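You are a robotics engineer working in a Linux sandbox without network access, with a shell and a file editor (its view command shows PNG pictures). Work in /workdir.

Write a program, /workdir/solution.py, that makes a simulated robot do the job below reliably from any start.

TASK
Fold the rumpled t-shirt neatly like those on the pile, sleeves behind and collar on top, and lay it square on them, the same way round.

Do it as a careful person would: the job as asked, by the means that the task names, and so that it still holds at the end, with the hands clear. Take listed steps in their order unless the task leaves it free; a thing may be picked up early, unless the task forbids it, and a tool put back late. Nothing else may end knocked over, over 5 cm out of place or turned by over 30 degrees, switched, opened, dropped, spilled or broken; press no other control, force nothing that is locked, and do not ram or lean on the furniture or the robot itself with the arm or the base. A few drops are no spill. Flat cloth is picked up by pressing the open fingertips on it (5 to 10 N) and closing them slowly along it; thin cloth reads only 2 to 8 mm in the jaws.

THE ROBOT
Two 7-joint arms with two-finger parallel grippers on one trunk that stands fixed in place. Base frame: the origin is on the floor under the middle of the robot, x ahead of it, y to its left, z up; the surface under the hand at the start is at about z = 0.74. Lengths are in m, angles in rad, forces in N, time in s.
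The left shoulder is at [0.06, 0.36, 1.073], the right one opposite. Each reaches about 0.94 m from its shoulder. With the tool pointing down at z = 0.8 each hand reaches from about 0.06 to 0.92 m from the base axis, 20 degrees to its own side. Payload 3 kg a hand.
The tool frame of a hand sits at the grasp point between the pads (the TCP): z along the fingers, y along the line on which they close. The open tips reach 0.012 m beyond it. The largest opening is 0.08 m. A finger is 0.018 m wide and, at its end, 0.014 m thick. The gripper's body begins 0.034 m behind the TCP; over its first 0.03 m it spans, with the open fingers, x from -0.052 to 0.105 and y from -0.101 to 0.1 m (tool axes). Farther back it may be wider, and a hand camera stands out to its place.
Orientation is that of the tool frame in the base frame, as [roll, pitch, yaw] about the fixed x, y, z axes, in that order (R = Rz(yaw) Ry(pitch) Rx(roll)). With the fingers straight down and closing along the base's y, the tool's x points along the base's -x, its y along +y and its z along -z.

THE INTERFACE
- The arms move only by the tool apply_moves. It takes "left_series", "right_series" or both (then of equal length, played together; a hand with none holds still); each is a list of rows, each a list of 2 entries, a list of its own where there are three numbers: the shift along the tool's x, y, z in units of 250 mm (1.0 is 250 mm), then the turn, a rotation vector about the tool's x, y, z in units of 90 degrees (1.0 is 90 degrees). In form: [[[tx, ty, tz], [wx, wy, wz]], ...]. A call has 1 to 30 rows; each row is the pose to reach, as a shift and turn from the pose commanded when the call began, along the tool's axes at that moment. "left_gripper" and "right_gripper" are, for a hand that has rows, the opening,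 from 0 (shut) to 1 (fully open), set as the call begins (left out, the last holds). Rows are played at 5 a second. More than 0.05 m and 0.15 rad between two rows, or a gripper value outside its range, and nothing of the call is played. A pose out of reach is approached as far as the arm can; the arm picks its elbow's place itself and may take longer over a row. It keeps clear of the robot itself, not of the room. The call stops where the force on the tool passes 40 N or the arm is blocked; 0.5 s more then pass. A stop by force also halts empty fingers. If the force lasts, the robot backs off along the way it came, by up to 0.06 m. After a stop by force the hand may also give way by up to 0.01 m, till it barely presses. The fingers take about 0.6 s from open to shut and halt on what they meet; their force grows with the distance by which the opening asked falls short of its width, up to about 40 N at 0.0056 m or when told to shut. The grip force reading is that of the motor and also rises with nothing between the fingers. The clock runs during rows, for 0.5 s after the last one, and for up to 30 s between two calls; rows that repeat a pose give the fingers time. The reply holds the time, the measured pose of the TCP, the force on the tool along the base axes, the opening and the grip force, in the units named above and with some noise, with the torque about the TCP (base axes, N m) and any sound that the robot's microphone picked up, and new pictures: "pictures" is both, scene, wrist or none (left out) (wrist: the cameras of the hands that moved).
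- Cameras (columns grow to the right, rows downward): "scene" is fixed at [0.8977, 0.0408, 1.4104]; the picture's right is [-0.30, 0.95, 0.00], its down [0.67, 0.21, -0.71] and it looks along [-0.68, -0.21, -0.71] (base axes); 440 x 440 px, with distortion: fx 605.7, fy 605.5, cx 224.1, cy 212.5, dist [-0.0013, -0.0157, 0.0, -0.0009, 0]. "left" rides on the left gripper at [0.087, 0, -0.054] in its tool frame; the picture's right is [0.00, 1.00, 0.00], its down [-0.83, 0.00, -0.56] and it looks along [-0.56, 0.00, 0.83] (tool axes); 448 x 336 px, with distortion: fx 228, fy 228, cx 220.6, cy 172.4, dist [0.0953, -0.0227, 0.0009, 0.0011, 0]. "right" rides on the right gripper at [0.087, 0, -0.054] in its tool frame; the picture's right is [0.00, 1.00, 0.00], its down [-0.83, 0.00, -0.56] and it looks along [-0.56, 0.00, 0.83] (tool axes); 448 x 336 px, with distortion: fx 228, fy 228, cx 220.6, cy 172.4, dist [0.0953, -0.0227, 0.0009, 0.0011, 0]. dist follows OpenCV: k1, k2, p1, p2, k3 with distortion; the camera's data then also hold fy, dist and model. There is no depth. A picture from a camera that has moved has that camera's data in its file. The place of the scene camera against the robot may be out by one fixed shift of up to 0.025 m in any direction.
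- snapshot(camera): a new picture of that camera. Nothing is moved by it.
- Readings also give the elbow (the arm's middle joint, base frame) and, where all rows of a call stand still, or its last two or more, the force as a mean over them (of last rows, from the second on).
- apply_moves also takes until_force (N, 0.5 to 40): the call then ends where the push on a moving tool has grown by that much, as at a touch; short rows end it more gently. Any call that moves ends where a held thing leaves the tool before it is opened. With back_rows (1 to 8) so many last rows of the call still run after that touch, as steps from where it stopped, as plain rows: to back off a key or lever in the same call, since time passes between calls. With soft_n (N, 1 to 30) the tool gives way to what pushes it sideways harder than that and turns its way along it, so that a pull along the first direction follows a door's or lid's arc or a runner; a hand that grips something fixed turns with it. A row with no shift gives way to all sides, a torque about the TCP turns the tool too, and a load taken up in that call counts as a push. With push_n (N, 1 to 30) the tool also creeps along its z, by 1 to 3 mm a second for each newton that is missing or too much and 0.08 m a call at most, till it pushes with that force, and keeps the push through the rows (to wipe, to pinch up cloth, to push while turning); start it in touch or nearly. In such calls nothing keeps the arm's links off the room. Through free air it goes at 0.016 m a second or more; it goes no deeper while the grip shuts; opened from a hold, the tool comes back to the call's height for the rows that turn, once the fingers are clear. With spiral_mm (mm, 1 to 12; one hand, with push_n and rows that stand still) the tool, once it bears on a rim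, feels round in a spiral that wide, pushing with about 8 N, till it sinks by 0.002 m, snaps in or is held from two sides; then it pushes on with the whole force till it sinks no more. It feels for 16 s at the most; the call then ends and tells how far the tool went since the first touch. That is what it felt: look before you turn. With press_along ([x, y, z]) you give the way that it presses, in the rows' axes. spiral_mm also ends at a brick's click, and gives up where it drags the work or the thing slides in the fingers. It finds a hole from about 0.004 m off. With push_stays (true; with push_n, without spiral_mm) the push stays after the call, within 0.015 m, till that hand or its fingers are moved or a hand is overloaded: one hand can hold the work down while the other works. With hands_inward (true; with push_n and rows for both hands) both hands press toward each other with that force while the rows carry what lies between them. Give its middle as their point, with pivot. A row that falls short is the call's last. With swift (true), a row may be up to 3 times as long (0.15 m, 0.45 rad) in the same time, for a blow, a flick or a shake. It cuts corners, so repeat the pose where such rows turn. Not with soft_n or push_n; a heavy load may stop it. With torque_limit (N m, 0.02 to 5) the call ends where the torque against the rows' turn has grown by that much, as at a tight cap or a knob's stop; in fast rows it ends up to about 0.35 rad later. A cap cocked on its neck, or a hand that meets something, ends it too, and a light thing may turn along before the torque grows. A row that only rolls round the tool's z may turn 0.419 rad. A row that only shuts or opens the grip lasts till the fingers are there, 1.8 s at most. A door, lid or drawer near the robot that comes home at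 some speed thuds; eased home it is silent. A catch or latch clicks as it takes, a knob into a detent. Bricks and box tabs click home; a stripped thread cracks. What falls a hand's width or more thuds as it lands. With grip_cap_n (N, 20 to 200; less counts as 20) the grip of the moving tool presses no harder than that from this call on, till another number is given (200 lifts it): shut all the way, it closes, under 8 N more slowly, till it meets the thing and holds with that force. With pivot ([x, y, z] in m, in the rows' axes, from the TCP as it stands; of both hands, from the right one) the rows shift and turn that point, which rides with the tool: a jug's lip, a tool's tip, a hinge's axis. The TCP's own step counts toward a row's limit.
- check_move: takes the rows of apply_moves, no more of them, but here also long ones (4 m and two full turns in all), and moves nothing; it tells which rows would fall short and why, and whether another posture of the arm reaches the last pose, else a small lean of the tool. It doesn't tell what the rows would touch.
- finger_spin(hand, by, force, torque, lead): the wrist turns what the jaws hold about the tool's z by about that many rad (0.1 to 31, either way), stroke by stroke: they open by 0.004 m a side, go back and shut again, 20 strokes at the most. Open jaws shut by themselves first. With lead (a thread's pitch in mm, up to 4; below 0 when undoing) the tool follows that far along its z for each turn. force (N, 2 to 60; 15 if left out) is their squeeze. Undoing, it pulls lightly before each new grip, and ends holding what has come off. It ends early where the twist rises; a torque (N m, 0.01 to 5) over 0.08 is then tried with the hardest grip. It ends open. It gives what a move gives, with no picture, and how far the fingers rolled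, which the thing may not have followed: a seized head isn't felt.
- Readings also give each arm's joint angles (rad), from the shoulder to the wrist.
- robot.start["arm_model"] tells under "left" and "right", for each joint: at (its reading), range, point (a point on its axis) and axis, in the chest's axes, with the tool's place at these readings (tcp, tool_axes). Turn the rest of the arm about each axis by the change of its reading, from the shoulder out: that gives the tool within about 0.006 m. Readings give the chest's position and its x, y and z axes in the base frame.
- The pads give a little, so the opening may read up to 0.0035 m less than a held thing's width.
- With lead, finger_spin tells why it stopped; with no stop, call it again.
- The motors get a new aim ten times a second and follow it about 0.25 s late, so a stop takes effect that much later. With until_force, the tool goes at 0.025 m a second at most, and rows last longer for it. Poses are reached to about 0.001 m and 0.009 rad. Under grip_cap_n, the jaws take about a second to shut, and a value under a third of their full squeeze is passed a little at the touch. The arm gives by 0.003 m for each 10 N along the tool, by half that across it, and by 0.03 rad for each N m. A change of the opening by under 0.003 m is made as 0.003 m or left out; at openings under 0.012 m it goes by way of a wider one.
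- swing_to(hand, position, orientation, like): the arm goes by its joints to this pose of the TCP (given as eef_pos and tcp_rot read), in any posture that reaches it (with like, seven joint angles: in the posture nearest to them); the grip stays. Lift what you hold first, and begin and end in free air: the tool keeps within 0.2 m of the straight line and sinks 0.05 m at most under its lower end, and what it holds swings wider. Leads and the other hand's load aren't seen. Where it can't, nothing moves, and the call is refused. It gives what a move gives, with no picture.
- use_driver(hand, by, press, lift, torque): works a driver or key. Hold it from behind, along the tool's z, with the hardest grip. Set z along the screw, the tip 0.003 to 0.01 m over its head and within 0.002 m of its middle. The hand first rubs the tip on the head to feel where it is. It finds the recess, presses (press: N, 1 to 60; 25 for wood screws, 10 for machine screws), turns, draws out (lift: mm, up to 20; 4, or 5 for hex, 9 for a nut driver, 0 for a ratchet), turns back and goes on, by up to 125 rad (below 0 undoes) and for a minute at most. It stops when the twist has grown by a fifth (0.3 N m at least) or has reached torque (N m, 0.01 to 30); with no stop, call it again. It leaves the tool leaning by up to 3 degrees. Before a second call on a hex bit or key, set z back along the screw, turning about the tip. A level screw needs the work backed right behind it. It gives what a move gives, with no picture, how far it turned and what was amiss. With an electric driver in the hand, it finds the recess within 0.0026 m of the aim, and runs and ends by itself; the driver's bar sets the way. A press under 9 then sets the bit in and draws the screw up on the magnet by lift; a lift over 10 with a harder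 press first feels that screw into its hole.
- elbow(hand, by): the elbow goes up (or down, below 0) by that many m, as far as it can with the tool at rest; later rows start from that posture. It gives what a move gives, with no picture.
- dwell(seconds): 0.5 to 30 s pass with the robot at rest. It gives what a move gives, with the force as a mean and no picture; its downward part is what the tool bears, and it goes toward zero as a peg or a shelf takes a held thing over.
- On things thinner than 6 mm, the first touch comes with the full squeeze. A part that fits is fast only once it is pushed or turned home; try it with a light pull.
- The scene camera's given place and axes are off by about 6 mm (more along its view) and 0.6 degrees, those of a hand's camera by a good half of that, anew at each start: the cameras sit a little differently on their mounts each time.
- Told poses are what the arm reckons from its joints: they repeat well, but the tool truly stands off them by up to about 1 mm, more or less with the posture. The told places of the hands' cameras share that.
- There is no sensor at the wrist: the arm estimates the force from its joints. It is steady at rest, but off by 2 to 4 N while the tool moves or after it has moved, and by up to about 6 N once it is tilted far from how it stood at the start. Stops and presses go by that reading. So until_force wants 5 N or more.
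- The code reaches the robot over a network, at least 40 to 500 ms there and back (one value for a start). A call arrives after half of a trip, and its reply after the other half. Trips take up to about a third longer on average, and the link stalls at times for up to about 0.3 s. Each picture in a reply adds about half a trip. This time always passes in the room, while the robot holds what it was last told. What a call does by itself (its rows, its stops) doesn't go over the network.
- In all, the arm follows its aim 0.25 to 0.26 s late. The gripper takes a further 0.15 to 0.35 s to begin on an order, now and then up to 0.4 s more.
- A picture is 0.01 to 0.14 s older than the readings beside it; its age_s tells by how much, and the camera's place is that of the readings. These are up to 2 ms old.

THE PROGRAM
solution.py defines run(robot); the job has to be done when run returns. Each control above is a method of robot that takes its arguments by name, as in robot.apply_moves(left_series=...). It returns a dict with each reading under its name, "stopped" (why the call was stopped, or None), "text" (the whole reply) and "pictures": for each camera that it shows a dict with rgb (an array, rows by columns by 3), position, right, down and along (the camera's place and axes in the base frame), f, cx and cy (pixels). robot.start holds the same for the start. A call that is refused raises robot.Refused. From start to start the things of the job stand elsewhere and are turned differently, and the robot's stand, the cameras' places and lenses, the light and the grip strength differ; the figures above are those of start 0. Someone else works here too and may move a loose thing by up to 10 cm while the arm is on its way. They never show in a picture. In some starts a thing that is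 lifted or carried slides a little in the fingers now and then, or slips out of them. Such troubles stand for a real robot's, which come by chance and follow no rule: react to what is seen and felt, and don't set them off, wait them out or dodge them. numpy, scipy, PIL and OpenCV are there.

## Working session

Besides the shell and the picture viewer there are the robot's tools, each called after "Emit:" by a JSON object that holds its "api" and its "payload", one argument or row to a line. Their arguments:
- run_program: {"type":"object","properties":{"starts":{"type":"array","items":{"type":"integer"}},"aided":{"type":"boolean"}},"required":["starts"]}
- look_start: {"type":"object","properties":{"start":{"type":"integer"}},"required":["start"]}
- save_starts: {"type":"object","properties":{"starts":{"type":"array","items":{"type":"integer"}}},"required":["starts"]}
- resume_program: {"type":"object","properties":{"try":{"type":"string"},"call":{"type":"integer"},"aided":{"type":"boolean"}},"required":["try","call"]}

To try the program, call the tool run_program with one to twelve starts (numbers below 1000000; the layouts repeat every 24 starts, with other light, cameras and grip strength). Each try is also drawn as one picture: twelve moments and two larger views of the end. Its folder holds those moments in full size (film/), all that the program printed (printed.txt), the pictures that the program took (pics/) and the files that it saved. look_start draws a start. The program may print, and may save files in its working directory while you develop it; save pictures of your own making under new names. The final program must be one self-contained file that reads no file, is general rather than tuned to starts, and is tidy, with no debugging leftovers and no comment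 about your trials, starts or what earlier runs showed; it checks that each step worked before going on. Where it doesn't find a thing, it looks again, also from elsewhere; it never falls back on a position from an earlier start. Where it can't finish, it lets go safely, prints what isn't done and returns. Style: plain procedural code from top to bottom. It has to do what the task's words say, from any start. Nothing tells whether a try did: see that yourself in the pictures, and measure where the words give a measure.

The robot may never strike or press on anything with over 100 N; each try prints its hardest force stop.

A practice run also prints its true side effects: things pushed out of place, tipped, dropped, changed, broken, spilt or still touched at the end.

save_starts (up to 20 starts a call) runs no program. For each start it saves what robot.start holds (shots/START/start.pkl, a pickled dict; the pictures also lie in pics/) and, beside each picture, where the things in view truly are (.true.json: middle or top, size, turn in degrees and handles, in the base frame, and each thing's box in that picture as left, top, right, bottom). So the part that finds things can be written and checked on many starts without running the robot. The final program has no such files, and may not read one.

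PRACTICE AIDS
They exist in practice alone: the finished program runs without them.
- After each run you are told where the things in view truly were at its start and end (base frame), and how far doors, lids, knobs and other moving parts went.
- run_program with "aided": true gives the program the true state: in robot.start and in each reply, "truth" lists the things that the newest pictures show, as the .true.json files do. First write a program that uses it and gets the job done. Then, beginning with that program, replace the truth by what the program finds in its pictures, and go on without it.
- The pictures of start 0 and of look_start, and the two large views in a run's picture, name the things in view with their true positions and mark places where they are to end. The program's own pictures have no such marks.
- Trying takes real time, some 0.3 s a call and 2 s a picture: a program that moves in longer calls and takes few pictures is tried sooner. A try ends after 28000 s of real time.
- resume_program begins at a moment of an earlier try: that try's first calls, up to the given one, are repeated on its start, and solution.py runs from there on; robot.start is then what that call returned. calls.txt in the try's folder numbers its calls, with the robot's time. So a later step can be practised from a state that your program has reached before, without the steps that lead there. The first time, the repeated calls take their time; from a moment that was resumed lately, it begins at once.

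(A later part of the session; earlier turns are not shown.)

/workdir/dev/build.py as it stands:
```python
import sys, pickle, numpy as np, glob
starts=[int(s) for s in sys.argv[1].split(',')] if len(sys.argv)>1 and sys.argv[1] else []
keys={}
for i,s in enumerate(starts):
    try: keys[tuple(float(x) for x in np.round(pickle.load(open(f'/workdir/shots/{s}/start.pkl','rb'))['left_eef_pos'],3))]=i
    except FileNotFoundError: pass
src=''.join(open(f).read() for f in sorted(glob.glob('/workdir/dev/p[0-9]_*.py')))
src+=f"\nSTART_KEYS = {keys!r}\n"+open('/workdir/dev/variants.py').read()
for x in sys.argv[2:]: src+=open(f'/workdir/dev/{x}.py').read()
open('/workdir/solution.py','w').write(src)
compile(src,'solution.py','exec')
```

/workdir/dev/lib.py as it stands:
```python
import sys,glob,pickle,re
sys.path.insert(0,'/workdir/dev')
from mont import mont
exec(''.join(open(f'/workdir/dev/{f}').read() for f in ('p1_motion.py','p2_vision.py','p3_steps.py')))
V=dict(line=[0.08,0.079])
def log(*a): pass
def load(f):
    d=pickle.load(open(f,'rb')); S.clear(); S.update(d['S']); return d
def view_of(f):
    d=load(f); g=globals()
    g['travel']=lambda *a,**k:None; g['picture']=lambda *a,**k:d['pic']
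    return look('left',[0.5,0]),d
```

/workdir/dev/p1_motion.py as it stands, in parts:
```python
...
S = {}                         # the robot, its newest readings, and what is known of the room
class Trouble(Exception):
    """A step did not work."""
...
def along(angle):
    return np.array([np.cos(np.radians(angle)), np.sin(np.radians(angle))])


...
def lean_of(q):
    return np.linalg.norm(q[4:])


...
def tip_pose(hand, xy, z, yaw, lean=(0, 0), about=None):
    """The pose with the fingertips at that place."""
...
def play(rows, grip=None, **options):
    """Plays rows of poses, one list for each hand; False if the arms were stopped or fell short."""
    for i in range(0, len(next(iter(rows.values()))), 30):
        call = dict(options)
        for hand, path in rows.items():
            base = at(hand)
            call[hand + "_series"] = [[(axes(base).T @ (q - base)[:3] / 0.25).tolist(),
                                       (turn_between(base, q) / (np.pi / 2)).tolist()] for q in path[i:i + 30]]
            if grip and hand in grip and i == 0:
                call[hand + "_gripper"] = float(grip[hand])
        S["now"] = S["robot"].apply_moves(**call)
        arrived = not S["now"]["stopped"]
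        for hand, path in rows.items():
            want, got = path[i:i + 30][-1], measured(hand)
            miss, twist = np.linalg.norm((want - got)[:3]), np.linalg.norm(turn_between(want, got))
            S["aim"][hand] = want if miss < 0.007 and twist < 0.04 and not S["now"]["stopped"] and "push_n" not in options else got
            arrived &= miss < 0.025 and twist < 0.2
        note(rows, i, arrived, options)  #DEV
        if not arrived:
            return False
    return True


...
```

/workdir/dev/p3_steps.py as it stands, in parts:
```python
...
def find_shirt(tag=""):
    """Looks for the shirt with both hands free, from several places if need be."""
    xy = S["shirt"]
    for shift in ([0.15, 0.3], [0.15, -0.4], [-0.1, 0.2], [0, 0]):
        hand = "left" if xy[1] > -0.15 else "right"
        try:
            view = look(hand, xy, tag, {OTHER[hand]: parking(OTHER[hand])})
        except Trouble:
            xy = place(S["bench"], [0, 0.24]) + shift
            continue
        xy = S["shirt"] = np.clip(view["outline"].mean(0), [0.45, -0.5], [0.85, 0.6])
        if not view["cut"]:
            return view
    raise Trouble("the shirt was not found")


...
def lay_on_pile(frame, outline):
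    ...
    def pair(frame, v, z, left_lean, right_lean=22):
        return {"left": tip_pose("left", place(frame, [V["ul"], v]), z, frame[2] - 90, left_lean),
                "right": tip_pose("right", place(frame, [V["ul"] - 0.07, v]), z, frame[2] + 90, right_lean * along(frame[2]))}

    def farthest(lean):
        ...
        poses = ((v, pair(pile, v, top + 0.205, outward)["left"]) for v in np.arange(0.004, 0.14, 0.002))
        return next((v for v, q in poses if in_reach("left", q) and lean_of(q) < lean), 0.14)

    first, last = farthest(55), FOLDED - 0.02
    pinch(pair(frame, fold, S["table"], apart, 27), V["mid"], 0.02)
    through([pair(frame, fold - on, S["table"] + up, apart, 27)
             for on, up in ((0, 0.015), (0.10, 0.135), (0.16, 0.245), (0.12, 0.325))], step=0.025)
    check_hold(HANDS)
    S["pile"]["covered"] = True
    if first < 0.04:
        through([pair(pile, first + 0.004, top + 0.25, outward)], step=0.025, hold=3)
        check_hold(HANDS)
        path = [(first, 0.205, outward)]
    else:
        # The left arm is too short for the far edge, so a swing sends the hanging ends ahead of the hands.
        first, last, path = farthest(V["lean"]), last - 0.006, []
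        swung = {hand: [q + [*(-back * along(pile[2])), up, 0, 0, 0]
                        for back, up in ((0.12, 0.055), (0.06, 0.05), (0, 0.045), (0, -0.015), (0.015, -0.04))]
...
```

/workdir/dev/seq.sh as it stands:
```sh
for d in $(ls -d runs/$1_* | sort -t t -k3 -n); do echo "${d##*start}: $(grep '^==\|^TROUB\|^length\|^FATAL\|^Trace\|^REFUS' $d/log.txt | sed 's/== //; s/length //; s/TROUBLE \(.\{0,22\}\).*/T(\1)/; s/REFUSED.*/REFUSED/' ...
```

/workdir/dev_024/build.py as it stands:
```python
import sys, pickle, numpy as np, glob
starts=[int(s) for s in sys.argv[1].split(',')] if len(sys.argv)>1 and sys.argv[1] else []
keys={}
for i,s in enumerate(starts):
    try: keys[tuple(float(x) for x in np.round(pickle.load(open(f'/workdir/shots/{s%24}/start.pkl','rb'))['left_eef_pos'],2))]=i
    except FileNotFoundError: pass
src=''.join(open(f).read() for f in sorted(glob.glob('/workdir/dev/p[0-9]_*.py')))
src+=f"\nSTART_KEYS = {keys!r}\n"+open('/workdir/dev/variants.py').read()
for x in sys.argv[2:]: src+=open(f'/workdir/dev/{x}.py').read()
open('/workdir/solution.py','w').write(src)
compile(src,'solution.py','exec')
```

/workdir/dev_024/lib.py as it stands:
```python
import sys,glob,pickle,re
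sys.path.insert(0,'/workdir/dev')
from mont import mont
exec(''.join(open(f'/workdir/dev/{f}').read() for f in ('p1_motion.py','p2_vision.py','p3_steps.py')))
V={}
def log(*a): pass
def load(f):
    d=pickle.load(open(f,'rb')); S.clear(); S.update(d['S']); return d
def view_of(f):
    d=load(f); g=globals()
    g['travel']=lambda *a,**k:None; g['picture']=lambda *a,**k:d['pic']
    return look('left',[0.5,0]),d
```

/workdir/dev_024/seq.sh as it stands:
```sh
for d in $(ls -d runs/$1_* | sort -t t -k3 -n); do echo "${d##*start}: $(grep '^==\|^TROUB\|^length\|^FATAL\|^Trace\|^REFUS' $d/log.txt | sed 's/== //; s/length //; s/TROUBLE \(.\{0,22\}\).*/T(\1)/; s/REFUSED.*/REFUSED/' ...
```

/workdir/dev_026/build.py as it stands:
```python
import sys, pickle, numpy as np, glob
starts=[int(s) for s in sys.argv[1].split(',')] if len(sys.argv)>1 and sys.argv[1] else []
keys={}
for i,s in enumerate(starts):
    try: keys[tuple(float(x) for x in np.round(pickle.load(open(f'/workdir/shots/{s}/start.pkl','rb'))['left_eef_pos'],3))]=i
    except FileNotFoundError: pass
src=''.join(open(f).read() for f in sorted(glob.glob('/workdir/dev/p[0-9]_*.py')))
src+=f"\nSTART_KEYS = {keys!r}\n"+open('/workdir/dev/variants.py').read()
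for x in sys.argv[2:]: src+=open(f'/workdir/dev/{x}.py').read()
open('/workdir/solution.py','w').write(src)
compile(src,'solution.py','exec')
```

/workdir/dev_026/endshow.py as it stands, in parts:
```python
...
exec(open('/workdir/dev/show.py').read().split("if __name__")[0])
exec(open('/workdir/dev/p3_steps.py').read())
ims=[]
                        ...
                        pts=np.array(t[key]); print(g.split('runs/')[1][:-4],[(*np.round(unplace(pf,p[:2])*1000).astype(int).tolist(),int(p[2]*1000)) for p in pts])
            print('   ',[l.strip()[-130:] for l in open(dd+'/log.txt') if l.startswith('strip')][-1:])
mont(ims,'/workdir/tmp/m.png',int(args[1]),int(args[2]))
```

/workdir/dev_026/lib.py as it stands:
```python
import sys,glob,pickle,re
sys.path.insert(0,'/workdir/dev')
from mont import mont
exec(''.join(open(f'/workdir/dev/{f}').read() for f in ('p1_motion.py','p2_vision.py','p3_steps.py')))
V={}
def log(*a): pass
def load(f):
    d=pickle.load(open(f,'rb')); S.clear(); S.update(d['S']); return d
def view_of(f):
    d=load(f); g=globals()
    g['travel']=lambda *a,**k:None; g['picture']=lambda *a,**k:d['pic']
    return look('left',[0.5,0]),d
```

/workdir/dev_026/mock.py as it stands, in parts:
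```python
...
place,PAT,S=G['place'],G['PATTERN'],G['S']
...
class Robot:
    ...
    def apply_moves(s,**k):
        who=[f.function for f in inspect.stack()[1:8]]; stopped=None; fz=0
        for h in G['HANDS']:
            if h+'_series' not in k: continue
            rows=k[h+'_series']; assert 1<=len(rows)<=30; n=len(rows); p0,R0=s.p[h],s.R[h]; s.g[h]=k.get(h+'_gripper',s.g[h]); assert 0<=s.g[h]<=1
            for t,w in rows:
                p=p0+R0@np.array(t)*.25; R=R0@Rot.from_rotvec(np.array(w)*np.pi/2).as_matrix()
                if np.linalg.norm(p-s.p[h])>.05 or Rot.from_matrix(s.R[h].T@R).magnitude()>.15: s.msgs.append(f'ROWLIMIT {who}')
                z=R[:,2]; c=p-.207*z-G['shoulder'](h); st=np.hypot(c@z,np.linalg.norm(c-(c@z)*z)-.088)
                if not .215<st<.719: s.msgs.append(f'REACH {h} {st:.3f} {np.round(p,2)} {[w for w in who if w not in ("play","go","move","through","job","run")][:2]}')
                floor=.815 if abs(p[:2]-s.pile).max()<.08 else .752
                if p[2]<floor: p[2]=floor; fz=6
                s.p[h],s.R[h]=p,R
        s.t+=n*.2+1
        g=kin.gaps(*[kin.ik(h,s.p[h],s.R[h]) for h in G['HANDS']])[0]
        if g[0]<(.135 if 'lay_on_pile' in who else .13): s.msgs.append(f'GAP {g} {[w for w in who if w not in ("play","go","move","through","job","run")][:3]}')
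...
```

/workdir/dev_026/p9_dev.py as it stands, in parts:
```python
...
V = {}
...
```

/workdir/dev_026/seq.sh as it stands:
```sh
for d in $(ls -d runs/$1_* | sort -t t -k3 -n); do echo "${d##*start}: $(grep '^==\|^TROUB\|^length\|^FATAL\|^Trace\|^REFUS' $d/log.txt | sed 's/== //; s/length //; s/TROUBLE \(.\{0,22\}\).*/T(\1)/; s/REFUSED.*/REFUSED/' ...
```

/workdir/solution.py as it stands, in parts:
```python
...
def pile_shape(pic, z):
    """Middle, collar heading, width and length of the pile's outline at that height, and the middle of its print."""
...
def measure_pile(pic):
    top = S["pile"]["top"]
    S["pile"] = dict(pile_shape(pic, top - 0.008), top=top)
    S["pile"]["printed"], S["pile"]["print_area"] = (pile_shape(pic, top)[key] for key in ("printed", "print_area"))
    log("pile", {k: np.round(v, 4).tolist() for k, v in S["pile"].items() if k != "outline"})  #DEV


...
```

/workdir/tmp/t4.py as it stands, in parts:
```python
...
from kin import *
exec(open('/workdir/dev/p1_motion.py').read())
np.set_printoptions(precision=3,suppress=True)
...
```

```bash
cd /workdir; python3 - <<'E'
p=open('dev/p3_steps.py').read()
p=p.replace('''        return {"left": tip_pose("left", place(frame, [V["ul"], v]), z, frame[2] - 90, left_lean),
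                "right": tip_pose("right", place(frame, [V["ul"] - 0.07, v]), z, frame[2] + 90, right_lean * along(frame[2]))}
''','''        left = tip_pose("left", place(frame, [0.04, v]), z, frame[2] - 90, left_lean)
        left[3] -= V["tw"] * max(0, lean_of(left) - 34)        # keeps the pinched fold level when the hand leans far
        return {"left": left, "right": tip_pose("right", place(frame, [-0.03, v]), z, frame[2] + 90, right_lean * along(frame[2]))}
''')
p=p.replace('''    raise Trouble("the shirt was not found")''','''    S["pile"]["covered"] = True
    raise Trouble("the shirt was not found")''')
open('dev/p3_steps.py','w').write(p)
p=open('dev/p1_motion.py').read()
p=p.replace('''        S["now"] = S["robot"].apply_moves(**call)
''','''        try:
            S["now"] = S["robot"].apply_moves(**call)
        except S["robot"].Refused as refusal:
            raise Trouble(str(refusal)) from None
''')
open('dev/p1_motion.py','w').write(p)
p=open('dev/mock.py').read()
p=p.replace("if np.linalg.norm(p-s.p[h])>.05 or","if np.linalg.norm(p-s.p[h])>(.15 if k.get('swift') else .05) or")
open('dev/mock.py','w').write(p)
E
cat > dev/variants.py <<'E'
BASE = dict(lean=64, mid=0.06, tw=0.8, line=[0.080, 0.079], limit=430, shots=0)
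VARIANTS = [dict(BASE, **v) for v in (
    dict(), dict(mid=0.07), dict(), dict(mid=0.07),
    dict(tw=0, mid=0.07), dict(tw=0), dict(mid=0.07), dict(tw=0),
    dict(mid=0.07), dict(), dict(mid=0.07), dict())]
E
python3 dev/build.py ""; python3 dev/mock.py 1,18,17,6 2>&1 | cut -c1-200 | grep -v "^Trying"
```

```text
Not done: the shirt does not lie neatly folded on the pile.
1 t 480 ['== untangle right', 'span 0.542 back 0.37', '== turn right', 'span 0.542 back 0.37', '== shoulders', 'span 0.302 back 0.45', '== fold', 'first 0.08600000000000001', '== rejected', 'TROUBLE t
   
    GAP (0.134, 'hand', 'hand') ['swing_to', 'swing', 'swing_all']
    GAP (0.134, 'cam', 'cam') ['lay_on_pile']
Not done: the shirt does not lie neatly folded on the pile.
18 t 437 ['== untangle right', 'span 0.542 back 0.37', '== turn right', 'span 0.542 back 0.37', '== shoulders', 'span 0.302 back 0.45', '== fold', 'first 0.07400000000000001', '== rejected', 'TROUBLE 
   
    GAP (0.134, 'cam', 'cam') ['swing_to', 'swing', 'swing_all']
    GAP (0.131, 'hand', 'hand') ['lay_on_pile']
    GAP (0.131, 'hand', 'hand') ['let_go', 'lay_on_pile']
Not done: the shirt does not lie neatly folded on the pile.
17 t 480 ['== untangle right', 'span 0.542 back 0.37', '== turn right', 'span 0.542 back 0.37', '== shoulders', 'span 0.302 back 0.45', '== fold', 'first 0.026', '== rejected', 'TROUBLE the shirt was 
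   
    GAP (0.134, 'cam', 'cam') ['lay_on_pile']
    GAP (0.129, 'cam', 'cam') ['lay_on_pile']
    GAP (0.129, 'cam', 'cam') ['let_go', 'lay_on_pile']
Not done: the shirt does not lie neatly folded on the pile.
6 t 454 ['== untangle right', 'span 0.542 back 0.37', '== turn left', 'span 0.542 back 0.37', '== shoulders', 'span 0.302 back 0.45', '== fold', 'first 0.004', '== rejected', 'TROUBLE the shirt was no
   
    GAP (0.123, 'hand', 'hand') ['lay_on_pile']
    GAP (0.129, 'cam', 'cam') ['lay_on_pile']
    GAP (0.129, 'cam', 'cam') ['let_go', 'lay_on_pile']
```

Emit:
{"api": "save_starts", "payload": {
  "starts": [121,122,119,138,145,146,143,162,113,96,102,85]
}}

```text
shots/121: start.pkl, pics/000_scene.true.json, pics/000_right.true.json, pics/000_left.true.json
shots/122: start.pkl, pics/000_scene.true.json, pics/000_right.true.json, pics/000_left.true.json
shots/119: start.pkl, pics/000_scene.true.json, pics/000_right.true.json, pics/000_left.true.json
shots/138: start.pkl, pics/000_scene.true.json, pics/000_right.true.json, pics/000_left.true.json
shots/145: start.pkl, pics/000_scene.true.json, pics/000_right.true.json, pics/000_left.true.json
shots/146: start.pkl, pics/000_scene.true.json, pics/000_right.true.json, pics/000_left.true.json
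shots/143: start.pkl, pics/000_scene.true.json, pics/000_right.true.json, pics/000_left.true.json
shots/162: start.pkl, pics/000_scene.true.json, pics/000_right.true.json, pics/000_left.true.json
shots/113: start.pkl, pics/000_scene.true.json, pics/000_right.true.json, pics/000_left.true.json
shots/96: start.pkl, pics/000_scene.true.json, pics/000_right.true.json, pics/000_left.true.json
shots/102: start.pkl, pics/000_scene.true.json, pics/000_right.true.json, pics/000_left.true.json
shots/85: start.pkl, pics/000_scene.true.json, pics/000_right.true.json, pics/000_left.true.json
```

```bash
cd /workdir; python3 dev/build.py "121,122,119,138,145,146,143,162,113,96,102,85"; grep "START_KEYS =" solution.py; cat > tmp/t11.py <<'E'
exec(open('/workdir/dev/lib.py').read())
for dd in sorted(glob.glob('/workdir/runs/02[46]_*')):
    a=load(glob.glob(dd+'/01_*')[0])['pic']; b=load(glob.glob(dd+'/02_*')[0])['pic']
    seen=[pile_shape(p,S['table'])['printed'] for p in (a,b)]
    u,w=[(p['position'][:2]-s)/(p['position'][2]-S['table']) for p,s in zip((a,b),seen)]
    h=(seen[1]-seen[0])@(u-w)/((u-w)@(u-w)); S['pile']['top']=0.798; measure_pile(b); P=S['pile']
    print(dd[-12:],round(h,3),np.round(pile_shape(b,S['table']+h)['middle'],3),*[np.round(P[k],4) for k in ('middle','angle','width','length','print_area')])
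E
python3 tmp/t11.py
```

```text
START_KEYS = {(0.618, 0.244, 1.029): 0, (0.556, 0.173, 1.017): 1, (0.624, 0.291, 1.058): 2, (0.58, 0.332, 1.073): 3, (0.529, 0.216, 1.041): 4, (0.62, 0.17, 1.034): 5, (0.556, 0.188, 1.057): 6, (0.626, 0.263, 1.002): 7, (0.603, 0.198, 1.055): 8, (0.572, 0.22, 0.999): 9, (0.374, 0.362, 1.069): 10, (0.551, 0.33, 1.084): 11}
/024_start48 0.054 [ 0.483 -0.441] [ 0.4833 -0.4406] 1.1935 0.1783 0.2156 0.0112
/024_start49 0.063 [ 0.582 -0.444] [ 0.583 -0.444] 0.0 0.18 0.218 0.012
/024_start50 0.055 [ 0.582 -0.448] [ 0.5823 -0.4482] 1.1935 0.1775 0.2136 0.0111
/024_start51 0.057 [ 0.482 -0.341] [ 0.484 -0.341] 0.0 0.178 0.216 0.0116
/024_start52 0.052 [ 0.434 -0.24 ] [ 0.434 -0.24 ] 0.0 0.176 0.212 0.0112
/024_start53 0.053 [ 0.533 -0.293] [ 0.5324 -0.2941] 1.2189 0.1773 0.2134 0.0109
/024_start56 0.042 [ 0.431 -0.284] [ 0.429 -0.284] 0.0 0.176 0.214 0.011
/024_start57 0.055 [ 0.529 -0.193] [ 0.5292 -0.1941] 1.1692 0.1779 0.2158 0.0108
/024_start61 0.055 [ 0.586 -0.34 ] [ 0.586 -0.34 ] 0.0 0.176 0.212 0.0116
/024_start62 0.065 [ 0.534 -0.391] [ 0.5343 -0.3921] 1.1692 0.1821 0.2216 0.0119
/024_start65 0.06 [ 0.436 -0.493] [ 0.437 -0.493] 0.0 0.182 0.218 0.0119
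/024_start66 0.058 [ 0.634 -0.393] [ 0.635 -0.393] 0.0 0.178 0.218 0.0116
026_start114 0.052 [ 0.632 -0.389] [ 0.633 -0.389] 0.0 0.178 0.214 0.0113
/026_start71 0.059 [ 0.585 -0.442] [ 0.586 -0.442] 0.0 0.18 0.216 0.0109
/026_start72 0.064 [ 0.481 -0.437] [ 0.483 -0.438] 0.0 0.18 0.218 0.0114
/026_start73 0.056 [ 0.581 -0.44 ] [ 0.5822 -0.4401] 1.1935 0.1779 0.2139 0.0119
/026_start74 0.061 [ 0.585 -0.444] [ 0.586 -0.444] 0.0 0.18 0.216 0.0116
/026_start78 0.059 [ 0.534 -0.19 ] [ 0.535 -0.189] 0.0 0.178 0.214 0.0116
/026_start81 0.061 [ 0.534 -0.19 ] [ 0.5345 -0.191 ] 1.1935 0.1793 0.2172 0.0115
/026_start89 0.058 [ 0.44  -0.491] [ 0.441 -0.49 ] 0.0 0.18 0.218 0.0118
/026_start90 0.062 [ 0.634 -0.391] [ 0.636 -0.389] 0.0 0.182 0.22 0.0116
/026_start95 0.049 [ 0.582 -0.441] [ 0.582 -0.441] 0.0 0.174 0.212 0.0114
/026_start97 0.062 [ 0.58  -0.445] [ 0.581 -0.444] 0.0 0.184 0.222 0.0127
/026_start98 0.065 [ 0.587 -0.443] [ 0.5884 -0.4434] 1.1935 0.1797 0.2174 0.0124
```

Emit:
{"api": "run_program", "payload": {
  "starts": [121,122,119,138,145,146,143,162,113,96,102,85],
  "aided": true
}}

```text
start 121: the program ran to its end; ended at 555 s after 201 calls; force stops 1, the hardest at 45 N; side effects: none; picture: runs/033_start121/film.png
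truly, at the start (base frame, m): teal t-shirt middle [0.63, 0.047, 0.77], its own corners (two of the hem, then the upper outer ends) [[0.593, 0.048, 0.741], [0.585, 0.106, 0.742], [0.578, 0.065, 0.763], [0.662, 0.058, 0.741]], the middle of its top edge [0.642, 0.118, 0.743], 21% lying open; folded teal t-shirt middle [0.587, -0.442, 0.792], turned -90.0 degrees; folded teal t-shirt middle [0.6, -0.443, 0.771], turned -89.0 degrees; folded teal t-shirt middle [0.591, -0.44, 0.75], turned -91.0 degrees
truly, at the end (base frame, m): teal t-shirt middle [0.567, -0.442, 0.819], its own corners (two of the hem, then the upper outer ends) [[0.648, -0.413, 0.804], [0.63, -0.482, 0.806], [0.616, -0.464, 0.811], [0.611, -0.479, 0.823]], the middle of its top edge [0.68, -0.427, 0.804], 26% lying open; folded teal t-shirt middle [0.587, -0.442, 0.792], turned -90.0 degrees; folded teal t-shirt middle [0.6, -0.443, 0.771], turned -89.0 degrees
Not done: the shirt does not lie neatly folded on the pile.

start 122: the program ran to its end; ended at 536 s after 215 calls; force stops 1, the hardest at 49 N; side effects: none; picture: runs/033_start122/film.png
truly, at the start (base frame, m): teal t-shirt middle [0.656, 0.012, 0.77], its own corners (two of the hem, then the upper outer ends) [[0.62, 0.008, 0.741], [0.604, 0.065, 0.742], [0.603, 0.023, 0.763], [0.687, 0.027, 0.741]], the middle of its top edge [0.66, 0.084, 0.743], 21% lying open; folded teal t-shirt middle [0.587, -0.442, 0.792], turned -90.0 degrees; folded teal t-shirt middle [0.6, -0.443, 0.771], turned -89.0 degrees; folded teal t-shirt middle [0.591, -0.44, 0.75], turned -91.0 degrees
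truly, at the end (base frame, m): teal t-shirt middle [0.507, 0.039, 0.745], its own corners (two of the hem, then the upper outer ends) [[0.417, 0.287, 0.748], [0.566, 0.071, 0.745], [0.375, -0.181, 0.75], [0.72, 0.128, 0.747]], the middle of its top edge [0.617, -0.103, 0.742], 69% lying open; folded teal t-shirt middle [0.587, -0.442, 0.792], turned -90.0 degrees; folded teal t-shirt middle [0.6, -0.443, 0.771], turned -89.0 degrees
Not done: the shirt does not lie neatly folded on the pile.

start 119: the program ran to its end; ended at 463 s after 169 calls; force stops 1, the hardest at 40 N; side effects: none; picture: runs/033_start119/film.png
truly, at the start (base frame, m): teal t-shirt middle [0.596, -0.004, 0.77], its own corners (two of the hem, then the upper outer ends) [[0.564, 0.013, 0.741], [0.584, 0.069, 0.742], [0.558, 0.035, 0.763], [0.629, -0.011, 0.741]], the middle of its top edge [0.64, 0.052, 0.743], 21% lying open; folded teal t-shirt middle [0.587, -0.442, 0.792], turned -90.0 degrees; folded teal t-shirt middle [0.6, -0.443, 0.771], turned -89.0 degrees; folded teal t-shirt middle [0.591, -0.44, 0.75], turned -91.0 degrees
truly, at the end (base frame, m): teal t-shirt middle [0.486, 0.046, 0.748], its own corners (two of the hem, then the upper outer ends) [[0.612, -0.052, 0.742], [0.404, -0.214, 0.742], [0.649, -0.018, 0.749], [0.495, 0.194, 0.755]], the middle of its top edge [0.526, 0.21, 0.749], 51% lying open; folded teal t-shirt middle [0.587, -0.442, 0.792], turned -90.0 degrees; folded teal t-shirt middle [0.6, -0.443, 0.771], turned -89.0 degrees
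Not done: the shirt does not lie neatly folded on the pile.

start 138: the program ran to its end; ended at 479 s after 178 calls; force stops 0; side effects: none; picture: runs/033_start138/film.png
truly, at the start (base frame, m): teal t-shirt middle [0.735, 0.032, 0.77], its own corners (two of the hem, then the upper outer ends) [[0.708, 0.056, 0.741], [0.739, 0.106, 0.742], [0.707, 0.079, 0.763], [0.767, 0.019, 0.741]], the middle of its top edge [0.791, 0.077, 0.743], 21% lying open; folded teal t-shirt middle [0.637, -0.392, 0.792], turned -90.0 degrees; folded teal t-shirt middle [0.65, -0.393, 0.771], turned -89.0 degrees; folded teal t-shirt middle [0.641, -0.39, 0.75], turned -91.0 degrees
truly, at the end (base frame, m): teal t-shirt middle [0.547, 0.084, 0.748], its own corners (two of the hem, then the upper outer ends) [[0.646, -0.091, 0.745], [0.484, -0.15, 0.742], [0.592, 0.124, 0.756], [0.707, 0.205, 0.753]], the middle of its top edge [0.461, 0.235, 0.754], 60% lying open
Not done: the shirt does not lie neatly folded on the pile.

start 145: the program ran to its end; ended at 293 s after 102 calls; force stops 0; side effects: none; picture: runs/033_start145/film.png
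truly, at the start (base frame, m): teal t-shirt middle [0.63, 0.047, 0.77], its own corners (two of the hem, then the upper outer ends) [[0.593, 0.048, 0.741], [0.585, 0.106, 0.742], [0.578, 0.065, 0.763], [0.662, 0.058, 0.741]], the middle of its top edge [0.642, 0.118, 0.743], 21% lying open; folded teal t-shirt middle [0.587, -0.442, 0.792], turned -90.0 degrees; folded teal t-shirt middle [0.6, -0.443, 0.771], turned -89.0 degrees; folded teal t-shirt middle [0.591, -0.44, 0.75], turned -91.0 degrees
truly, at the end (base frame, m): teal t-shirt middle [0.57, -0.441, 0.822], its own corners (two of the hem, then the upper outer ends) [[0.608, -0.415, 0.804], [0.606, -0.48, 0.806], [0.588, -0.425, 0.818], [0.626, -0.458, 0.806]], the middle of its top edge [0.677, -0.432, 0.81], 24% lying open; folded teal t-shirt middle [0.587, -0.442, 0.792], turned -90.0 degrees; folded teal t-shirt middle [0.6, -0.443, 0.771], turned -89.0 degrees
The shirt lies folded on the pile.

start 146: the program ran to its end; ended at 518 s after 185 calls; force stops 3, the hardest at 48 N; side effects: none; picture: runs/033_start146/film.png
truly, at the start (base frame, m): teal t-shirt middle [0.656, 0.012, 0.77], its own corners (two of the hem, then the upper outer ends) [[0.62, 0.008, 0.741], [0.604, 0.065, 0.742], [0.603, 0.023, 0.763], [0.687, 0.027, 0.741]], the middle of its top edge [0.66, 0.084, 0.743], 21% lying open; folded teal t-shirt middle [0.587, -0.442, 0.792], turned -90.0 degrees; folded teal t-shirt middle [0.6, -0.443, 0.771], turned -89.0 degrees; folded teal t-shirt middle [0.591, -0.44, 0.75], turned -91.0 degrees
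truly, at the end (base frame, m): teal t-shirt middle [0.493, -0.016, 0.748], its own corners (two of the hem, then the upper outer ends) [[0.436, 0.237, 0.754], [0.514, 0.095, 0.742], [0.449, -0.224, 0.752], [0.682, 0.081, 0.749]], the middle of its top edge [0.581, -0.161, 0.742], 62% lying open; folded teal t-shirt middle [0.587, -0.442, 0.792], turned -90.0 degrees; folded teal t-shirt middle [0.6, -0.443, 0.771], turned -89.0 degrees
Trying again: the shirt slipped
Not done: the shirt does not lie neatly folded on the pile.

start 143: the program ran to its end; ended at 287 s after 112 calls; force stops 0; side effects: none; picture: runs/033_start143/film.png
truly, at the start (base frame, m): teal t-shirt middle [0.596, -0.004, 0.77], its own corners (two of the hem, then the upper outer ends) [[0.564, 0.013, 0.741], [0.584, 0.069, 0.742], [0.558, 0.035, 0.763], [0.629, -0.011, 0.741]], the middle of its top edge [0.64, 0.052, 0.743], 21% lying open; folded teal t-shirt middle [0.587, -0.442, 0.792], turned -90.0 degrees; folded teal t-shirt middle [0.6, -0.443, 0.771], turned -89.0 degrees; folded teal t-shirt middle [0.591, -0.44, 0.75], turned -91.0 degrees
truly, at the end (base frame, m): teal t-shirt middle [0.566, -0.434, 0.822], its own corners (two of the hem, then the upper outer ends) [[0.643, -0.429, 0.808], [0.602, -0.445, 0.804], [0.629, -0.409, 0.809], [0.618, -0.472, 0.81]], the middle of its top edge [0.674, -0.416, 0.804], 25% lying open; folded teal t-shirt middle [0.587, -0.442, 0.792], turned -90.0 degrees; folded teal t-shirt middle [0.6, -0.443, 0.771], turned -89.0 degrees
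The shirt lies folded on the pile.

start 162: the program ran to its end; ended at 465 s after 190 calls; force stops 0; side effects: none; picture: runs/033_start162/film.png
truly, at the start (base frame, m): teal t-shirt middle [0.735, 0.032, 0.77], its own corners (two of the hem, then the upper outer ends) [[0.708, 0.056, 0.741], [0.739, 0.106, 0.742], [0.707, 0.079, 0.763], [0.767, 0.018, 0.741]], the middle of its top edge [0.791, 0.077, 0.743], 21% lying open; folded teal t-shirt middle [0.637, -0.392, 0.792], turned -90.0 degrees; folded teal t-shirt middle [0.65, -0.393, 0.771], turned -89.0 degrees; folded teal t-shirt middle [0.641, -0.39, 0.75], turned -91.0 degrees
truly, at the end (base frame, m): teal t-shirt middle [0.558, 0.07, 0.745], its own corners (two of the hem, then the upper outer ends) [[0.778, 0.189, 0.752], [0.715, -0.112, 0.744], [0.457, -0.15, 0.743], [0.468, 0.328, 0.749]], the middle of its top edge [0.532, 0.088, 0.746], 73% lying open; folded teal t-shirt middle [0.637, -0.392, 0.792], turned -90.0 degrees
Not done: the shirt does not lie neatly folded on the pile.

start 113: the program ran to its end; ended at 484 s after 171 calls; force stops 2, the hardest at 46 N; side effects: none; picture: runs/033_start113/film.png
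truly, at the start (base frame, m): teal t-shirt middle [0.469, -0.084, 0.77], its own corners (two of the hem, then the upper outer ends) [[0.441, -0.061, 0.741], [0.471, -0.01, 0.742], [0.44, -0.038, 0.763], [0.501, -0.097, 0.741]], the middle of its top edge [0.523, -0.037, 0.743], 21% lying open; folded teal t-shirt middle [0.437, -0.492, 0.792], turned -90.0 degrees; folded teal t-shirt middle [0.45, -0.493, 0.771], turned -89.0 degrees; folded teal t-shirt middle [0.441, -0.49, 0.75], turned -91.0 degrees
truly, at the end (base frame, m): teal t-shirt middle [0.51, -0.042, 0.747], its own corners (two of the hem, then the upper outer ends) [[0.539, -0.095, 0.748], [0.456, -0.262, 0.742], [0.73, -0.115, 0.749], [0.364, 0.136, 0.75]], the middle of its top edge [0.616, 0.111, 0.742], 67% lying open; folded teal t-shirt middle [0.436, -0.492, 0.792], turned -90.0 degrees; folded teal t-shirt middle [0.45, -0.493, 0.771], turned -89.0 degrees; folded teal t-shirt middle [0.441, -0.49, 0.75], turned -91.0 degrees; notched back rail middle [0.36, 0.63, 0.753], turned 0.0 degrees
Trying again: stopped (right hand): the force on the tool passed its limit at 46 N (the readings are from after the stop); the commanded pose is now the measured one
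Not done: the shirt does not lie neatly folded on the pile.

start 96: the program ran to its end; ended at 404 s after 147 calls; force stops 0; side effects: none; picture: runs/033_start96/film.png
truly, at the start (base frame, m): teal t-shirt middle [0.524, -0.056, 0.77], its own corners (two of the hem, then the upper outer ends) [[0.49, -0.042, 0.741], [0.503, 0.015, 0.742], [0.482, -0.021, 0.763], [0.558, -0.059, 0.741]], the middle of its top edge [0.561, 0.005, 0.742], 20% lying open; folded teal t-shirt middle [0.487, -0.442, 0.792], turned -90.0 degrees; folded teal t-shirt middle [0.5, -0.443, 0.771], turned -89.0 degrees; folded teal t-shirt middle [0.491, -0.44, 0.75], turned -91.0 degrees
truly, at the end (base frame, m): teal t-shirt middle [0.476, -0.447, 0.816], its own corners (two of the hem, then the upper outer ends) [[0.562, -0.406, 0.809], [0.574, -0.491, 0.806], [0.525, -0.409, 0.816], [0.517, -0.488, 0.822]], the middle of its top edge [0.584, -0.428, 0.804], 26% lying open; folded teal t-shirt middle [0.487, -0.442, 0.792], turned -90.0 degrees; folded teal t-shirt middle [0.5, -0.443, 0.771], turned -89.0 degrees; folded teal t-shirt middle [0.491, -0.44, 0.75], turned -91.0 degrees
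The shirt lies folded on the pile.

start 102: the program ran to its end; ended at 445 s after 160 calls; force stops 0; side effects: none; picture: runs/033_start102/film.png
truly, at the start (base frame, m): teal t-shirt middle [0.577, 0.275, 0.77], its own corners (two of the hem, then the upper outer ends) [[0.548, 0.298, 0.741], [0.577, 0.349, 0.742], [0.546, 0.32, 0.763], [0.609, 0.264, 0.741]], the middle of its top edge [0.63, 0.324, 0.743], 21% lying open; folded teal t-shirt middle [0.537, -0.192, 0.792], turned -90.0 degrees; folded teal t-shirt middle [0.55, -0.193, 0.771], turned -89.0 degrees; folded teal t-shirt middle [0.541, -0.19, 0.75], turned -91.0 degrees
truly, at the end (base frame, m): teal t-shirt middle [0.577, 0.222, 0.744], its own corners (two of the hem, then the upper outer ends) [[0.337, 0.264, 0.745], [0.413, 0.004, 0.742], [0.715, 0.04, 0.746], [0.61, 0.468, 0.743]], the middle of its top edge [0.751, 0.293, 0.742], 89% lying open
Not done: the shirt does not lie neatly folded on the pile.

start 85: the program ran to its end; ended at 453 s after 174 calls; force stops 0; side effects: none; picture: runs/033_start85/film.png
truly, at the start (base frame, m): teal t-shirt middle [0.665, 0.102, 0.77], its own corners (two of the hem, then the upper outer ends) [[0.629, 0.102, 0.741], [0.619, 0.16, 0.742], [0.613, 0.119, 0.763], [0.698, 0.113, 0.741]], the middle of its top edge [0.676, 0.173, 0.743], 21% lying open; folded teal t-shirt middle [0.587, -0.342, 0.792], turned -90.0 degrees; folded teal t-shirt middle [0.6, -0.343, 0.771], turned -89.0 degrees; folded teal t-shirt middle [0.591, -0.34, 0.75], turned -91.0 degrees
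truly, at the end (base frame, m): teal t-shirt middle [0.495, 0.12, 0.747], its own corners (two of the hem, then the upper outer ends) [[0.589, 0.069, 0.742], [0.418, -0.137, 0.745], [0.678, 0.036, 0.749], [0.463, 0.349, 0.749]], the middle of its top edge [0.574, 0.268, 0.742], 56% lying open; folded teal t-shirt middle [0.587, -0.342, 0.792], turned -90.0 degrees; folded teal t-shirt middle [0.6, -0.343, 0.771], turned -89.0 degrees
Not done: the shirt does not lie neatly folded on the pile.
```

```bash
cd /workdir; R=$(ls runs | tail -1 | cut -c1-3); echo $R; bash dev/seq.sh $R; grep -H "^first\|^end uv" runs/${R}_*/log.txt | sed 's#runs/##; s#/log.txt##'; python3 dev/endshow.py $R 5 330
```

```text
033
85: untangle right 0.228 0.338 0.392 0.427 shoulders hem fold rejected untangle left 0.255 0.355 0.435  0S
96: untangle right 0.237 0.406 0.402 0.459 turn left 0.416 hem shoulders fold accepted  0S
102: untangle left 0.358 0.4 0.471 turn left 0.387 untangle left 0.348 0.452 turn left 0.439 turn left 0.435 shoulders  0S
113: untangle right 0.234 0.349 0.359 0.472 shoulders fold rejected T(stopped (right hand): ) untangle left 0.247 0.429  2S
119: untangle right 0.227 0.429 turn right 0.404 shoulders fold rejected untangle left 0.229 0.379 0.45  1S
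121: untangle right 0.258 0.319 0.448 shoulders fold rejected untangle left 0.281 0.444 shoulders fold rejected  1S
122: untangle right 0.25 0.342 0.39 0.46 untangle left 0.412 0.471 turn left 0.439 shoulders fold rejected untangle right 0.322 0.464  1S
138: untangle left 0.364 0.474 turn left 0.413 shoulders fold rejected untangle left 0.352 0.441 turn left 0.41  0S
143: untangle right 0.237 0.319 0.368 0.469 shoulders fold accepted  0S
145: untangle right 0.23 0.399 0.477 shoulders fold accepted  0S
146: untangle right 0.261 0.429 T(the shirt slipped) untangle left 0.446 turn right 0.413 shoulders fold rejected untangle right 0.338 0.443  3S
162: untangle left 0.351 0.381 0.434 turn left 0.362 0.391 turn left 0.4 turn left 0.366 0.431 untangle left 0.37 0.432 turn right 0.36 0.462  0S
033_start113:first 0.030000000000000002
033_start113:end uv [-0.094  0.01 ] [0.09 0.23] print off [0.002 0.012] 0.86 creased 460
033_start119:first 0.094
033_start119:end uv [-0.097  0.021] [0.093 0.241] print off [-0.02   0.001] 0.77 creased 1008
033_start121:first 0.08800000000000001
033_start121:end uv [-0.105  0.019] [0.083 0.231] print off [-0.002  0.004] 0.78 creased 347
033_start121:first 0.08800000000000001
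033_start121:end uv [-0.104  0.015] [0.099 0.231] print off [0.012 0.001] 0.78 creased 385
033_start122:first 0.08600000000000001
033_start122:end uv [-0.09   0.011] [0.104 0.237] print off [0.021 0.004] 0.87 creased 525
033_start138:first 0.07600000000000001
033_start138:end uv [-0.091  0.023] [0.083 0.233] print off [-0.005  0.007] 0.87 creased 720
033_start143:first 0.08
033_start143:end uv [-0.087  0.027] [0.101 0.231] print off [0.013 0.008] 0.89 creased 205
033_start145:first 0.08800000000000001
033_start145:end uv [-0.086  0.019] [0.09  0.223] print off [-0.001  0.001] 0.89 creased 159
033_start146:first 0.08800000000000001
033_start146:end uv [-0.1    0.012] [0.084 0.241] print off [0.005 0.001] 0.81 creased 631
033_start85:first 0.004
033_start85:end uv [-0.088  0.003] [0.098 0.227] print off [0.012 0.006] 0.89 creased 459
033_start96:first 0.004
033_start96:end uv [-0.097  0.017] [0.091 0.228] print off [-0.002  0.013] 0.89 creased 129
```

View /workdir/tmp/m.png

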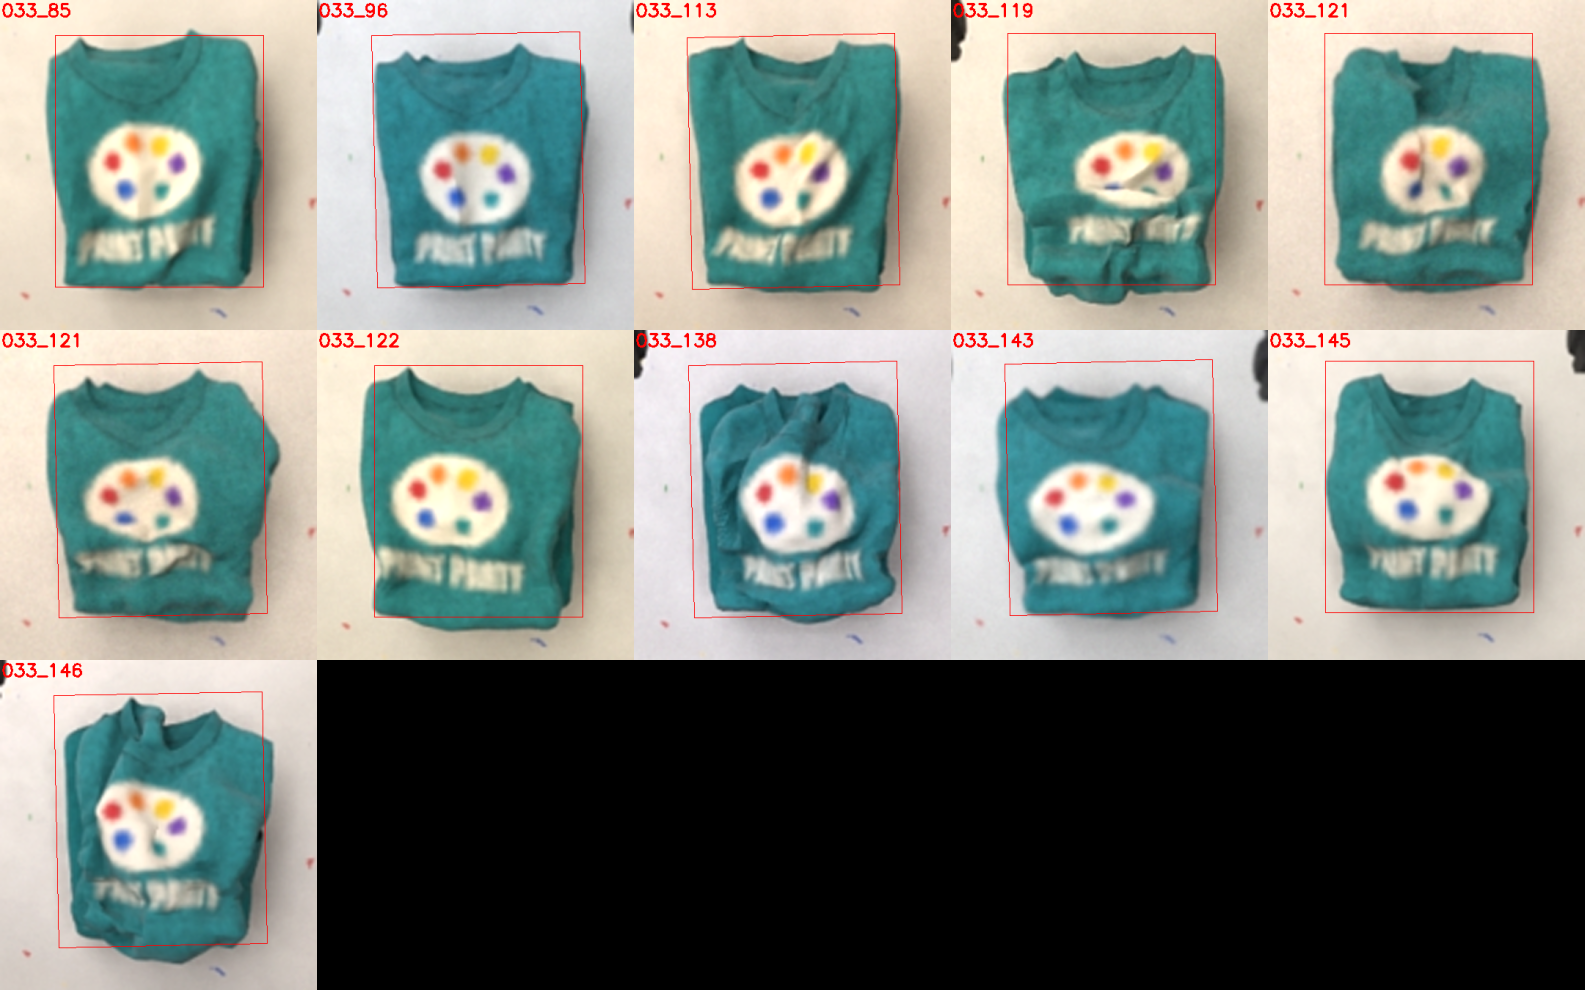

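```bash
cd /workdir; grep -H -B2 "SHORT" runs/033_*/log.txt | sed 's#runs/033_start##; s#/log.txt##' | cut -c1-330; for s in 121 122 145; do grep "^#" runs/033_start$s/log.txt | grep -o "t=[0-9.]*/[0-9]*" | awk 'NR%20==0' | tr '\n' ' '; echo; done; grep -l "'hands'" runs/*/log.txt; python3 dev/show.py 033 'laid' 8 250 102,162,96,85
```

```text
113-#118 press<height_at t=342.0/3564 | r [0.439, -0.495, 0.826] [0, 0, 0] F[1.4, -0.8, 3.7] w=0.0324 g=0.1 j[-1.8, 0.6, 1.2, 2.6, -1.1, 0.6, 0.4]
113-#119 press<height_at t=344.0/3620 | r [0.439, -0.495, 0.825] [0, 0, 0] F[0.0, 1.2, 7.3] w=0.0324 g=0.1 j[-1.8, 0.6, 1.2, 2.6, -1.1, 0.6, 0.4]
113:#120 swing_all<pinch t=345.5/3658 | r [0.434, -0.497, 0.824] [1, -1, -1] F[-0.3, 3.7, 9.5] w=0.0323 g=0.0 j[-1.7, 0.5, 1.2, 2.7, -1.0, 0.5, 0.4] SHORT stopped (right hand): the force on the tool passed its limit at 45 N (the readings are from after the stop); the commanded pose is now the measured one want {'right': [0.439, 
113:#121 swing_all<pinch t=347.2/3688 | r [0.425, -0.504, 0.824] [2, -1, -2] F[1.4, 3.3, 8.2] w=0.0323 g=0.0 j[-1.7, 0.4, 1.1, 2.7, -0.9, 0.4, 0.3] SHORT stopped (right hand): the force on the tool passed its limit at 46 N (the readings are from after the stop); the commanded pose is now the measured one want {'right': [0.439, -
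--
119-#25 press<pinch t=57.2/699 | l [0.534, -0.041, 0.755] [-59, 0, 0] F[-0.7, -1.8, 1.4] w=0.0448 g=0.1 j[0.7, 0.7, 0.0, 1.9, -0.0, 0.5, -0.3]
119-#26 press<pinch t=59.2/752 | l [0.535, -0.041, 0.752] [-59, 0, 0] F[-3.7, 0.3, 7.7] w=0.0448 g=0.0 j[0.7, 0.7, 0.0, 1.9, -0.0, 0.5, -0.3]
119:#27 shut<pinch t=60.4/789 | l [0.534, -0.042, 0.752] [-59, 0, 0] F[-1.5, -1.7, 1.3] w=0.0132 g=0.0 j[0.7, 0.7, 0.0, 1.9, -0.0, 0.5, -0.3] SHORT stopped in row 3 (left hand): the force on the tool passed its limit at 40 N (the readings are from after the stop); the commanded pose is now the measured one want {'left': [0.535, 
--
121-#106 press<height_at t=285.3/3072 | r [0.586, -0.442, 0.826] [0, 0, 0] F[0.6, -0.7, 4.1] w=0.0316 g=0.1 j[-1.3, 0.8, 1.1, 2.2, -1.1, 0.8, 0.5]
121-#107 press<height_at t=287.2/3110 | r [0.586, -0.442, 0.825] [0, 0, 0] F[0.8, -0.1, 6.7] w=0.0316 g=0.0 j[-1.3, 0.8, 1.1, 2.2, -1.1, 0.8, 0.5]
121:#108 swing_all<pinch t=288.7/3140 | r [0.579, -0.441, 0.824] [2, -2, 4] F[0.8, 0.6, 6.0] w=0.0316 g=0.0 j[-1.2, 0.7, 1.0, 2.2, -0.9, 0.8, 0.4] SHORT stopped (right hand): the force on the tool passed its limit at 45 N (the readings are from after the stop); the commanded pose is now the measured one want {'right': [0.584, -0
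--
122-#170 press<height_at t=419.9/4966 | r [0.586, -0.44, 0.827] [0, 0, 0] F[-0.3, -0.7, 6.8] w=0.032 g=0.0 j[-1.3, 0.8, 1.1, 2.2, -1.0, 0.8, 0.5]
122-#171 press<height_at t=421.6/5009 | r [0.586, -0.44, 0.826] [0, 0, 0] F[-0.2, -0.5, 7.5] w=0.032 g=0.0 j[-1.3, 0.8, 1.1, 2.2, -1.0, 0.8, 0.5]
122:#172 swing_all<pinch t=422.9/5051 | r [0.577, -0.439, 0.827] [2, -2, 5] F[2.1, 1.0, 4.8] w=0.0321 g=0.1 j[-1.1, 0.7, 1.0, 2.2, -0.9, 0.8, 0.4] SHORT stopped (right hand): the force on the tool passed its limit at 49 N (the readings are from after the stop); the commanded pose is now the measured one want {'right': [0.585, -0
--
146-#3 height_at<survey t=6.2/10 | r [0.427, -0.188, 0.77] [0, 0, 0] F[-0.8, 1.4, 0.2] w=0.0318 g=0.1 j[0.3, 0.3, 0.1, 2.7, -0.3, 0.2, 0.6]
146-#4 press<height_at t=8.1/13 | r [0.428, -0.188, 0.755] [0, 0, 0] F[-0.6, 0.2, -0.9] w=0.0318 g=0.0 j[0.3, 0.4, 0.1, 2.6, -0.3, 0.1, 0.7]
146:#5 press<height_at t=9.2/15 | r [0.428, -0.188, 0.752] [0, 0, 0] F[-0.1, 0.3, -1.0] w=0.0318 g=0.8 j[0.3, 0.4, 0.1, 2.6, -0.3, 0.1, 0.7] SHORT stopped in row 3 (right hand): the force on the tool passed its limit at 40 N (the readings are from after the stop); the commanded pose is now the measured one want {'right': [0.428,
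--
146-#141 press<height_at t=392.4/3767 | r [0.582, -0.444, 0.83] [0, -1, 0] F[-0.7, 0.5, 6.6] w=0.0315 g=0.2 j[-1.3, 0.8, 1.1, 2.2, -1.1, 0.8, 0.5]
146-#142 press<height_at t=394.3/3798 | r [0.582, -0.444, 0.829] [0, -1, 0] F[-1.3, 0.5, 7.4] w=0.0315 g=0.0 j[-1.3, 0.8, 1.1, 2.2, -1.1, 0.8, 0.5]
146:#143 swing_all<pinch t=395.8/3831 | r [0.572, -0.443, 0.828] [3, -4, 6] F[0.6, 0.2, 5.0] w=0.0315 g=0.3 j[-1.1, 0.7, 1.0, 2.2, -0.9, 0.9, 0.4] SHORT stopped (right hand): the force on the tool passed its limit at 48 N (the readings are from after the stop); the commanded pose is now the measured one want {'right': [0.581, -0
--
146-#158 through<pinch t=444.2/4456 | r [0.685, -0.175, 0.773] [-21, 0, 0] F[-0.1, 0.5, 0.3] w=0.045 g=0.1 j[0.3, 0.8, -0.0, 1.8, 0.1, 0.6, 0.6]
146-#159 press<pinch t=446.1/4488 | r [0.686, -0.175, 0.754] [-21, 0, 0] F[-1.1, 1.4, 2.0] w=0.045 g=0.3 j[0.3, 0.8, -0.0, 1.8, 0.1, 0.6, 0.6]
146:#160 press<pinch t=447.3/4509 | r [0.686, -0.175, 0.752] [-21, 0, 0] F[-1.2, 1.1, 1.1] w=0.045 g=0.2 j[0.3, 0.8, -0.0, 1.8, 0.1, 0.6, 0.6] SHORT stopped in row 3 (right hand): the force on the tool passed its limit at 40 N (the readings are from after the stop); the commanded pose is now the measured one want {'right': [0.68
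t=56.5/610 t=114.6/1599 t=174.6/2018 t=240.3/2464 t=296.6/3235 t=357.1/3790 t=415.0/4365 t=483.8/4974 t=555.3/5652 
t=52.8/685 t=108.6/1686 t=162.3/2280 t=214.4/3153 t=267.2/3540 t=326.4/3926 t=380.1/4234 t=434.6/5226 t=498.1/5874 
t=59.2/680 t=122.0/1562 t=191.0/2105 t=254.9/2552 
runs/023_start6/log.txt
```

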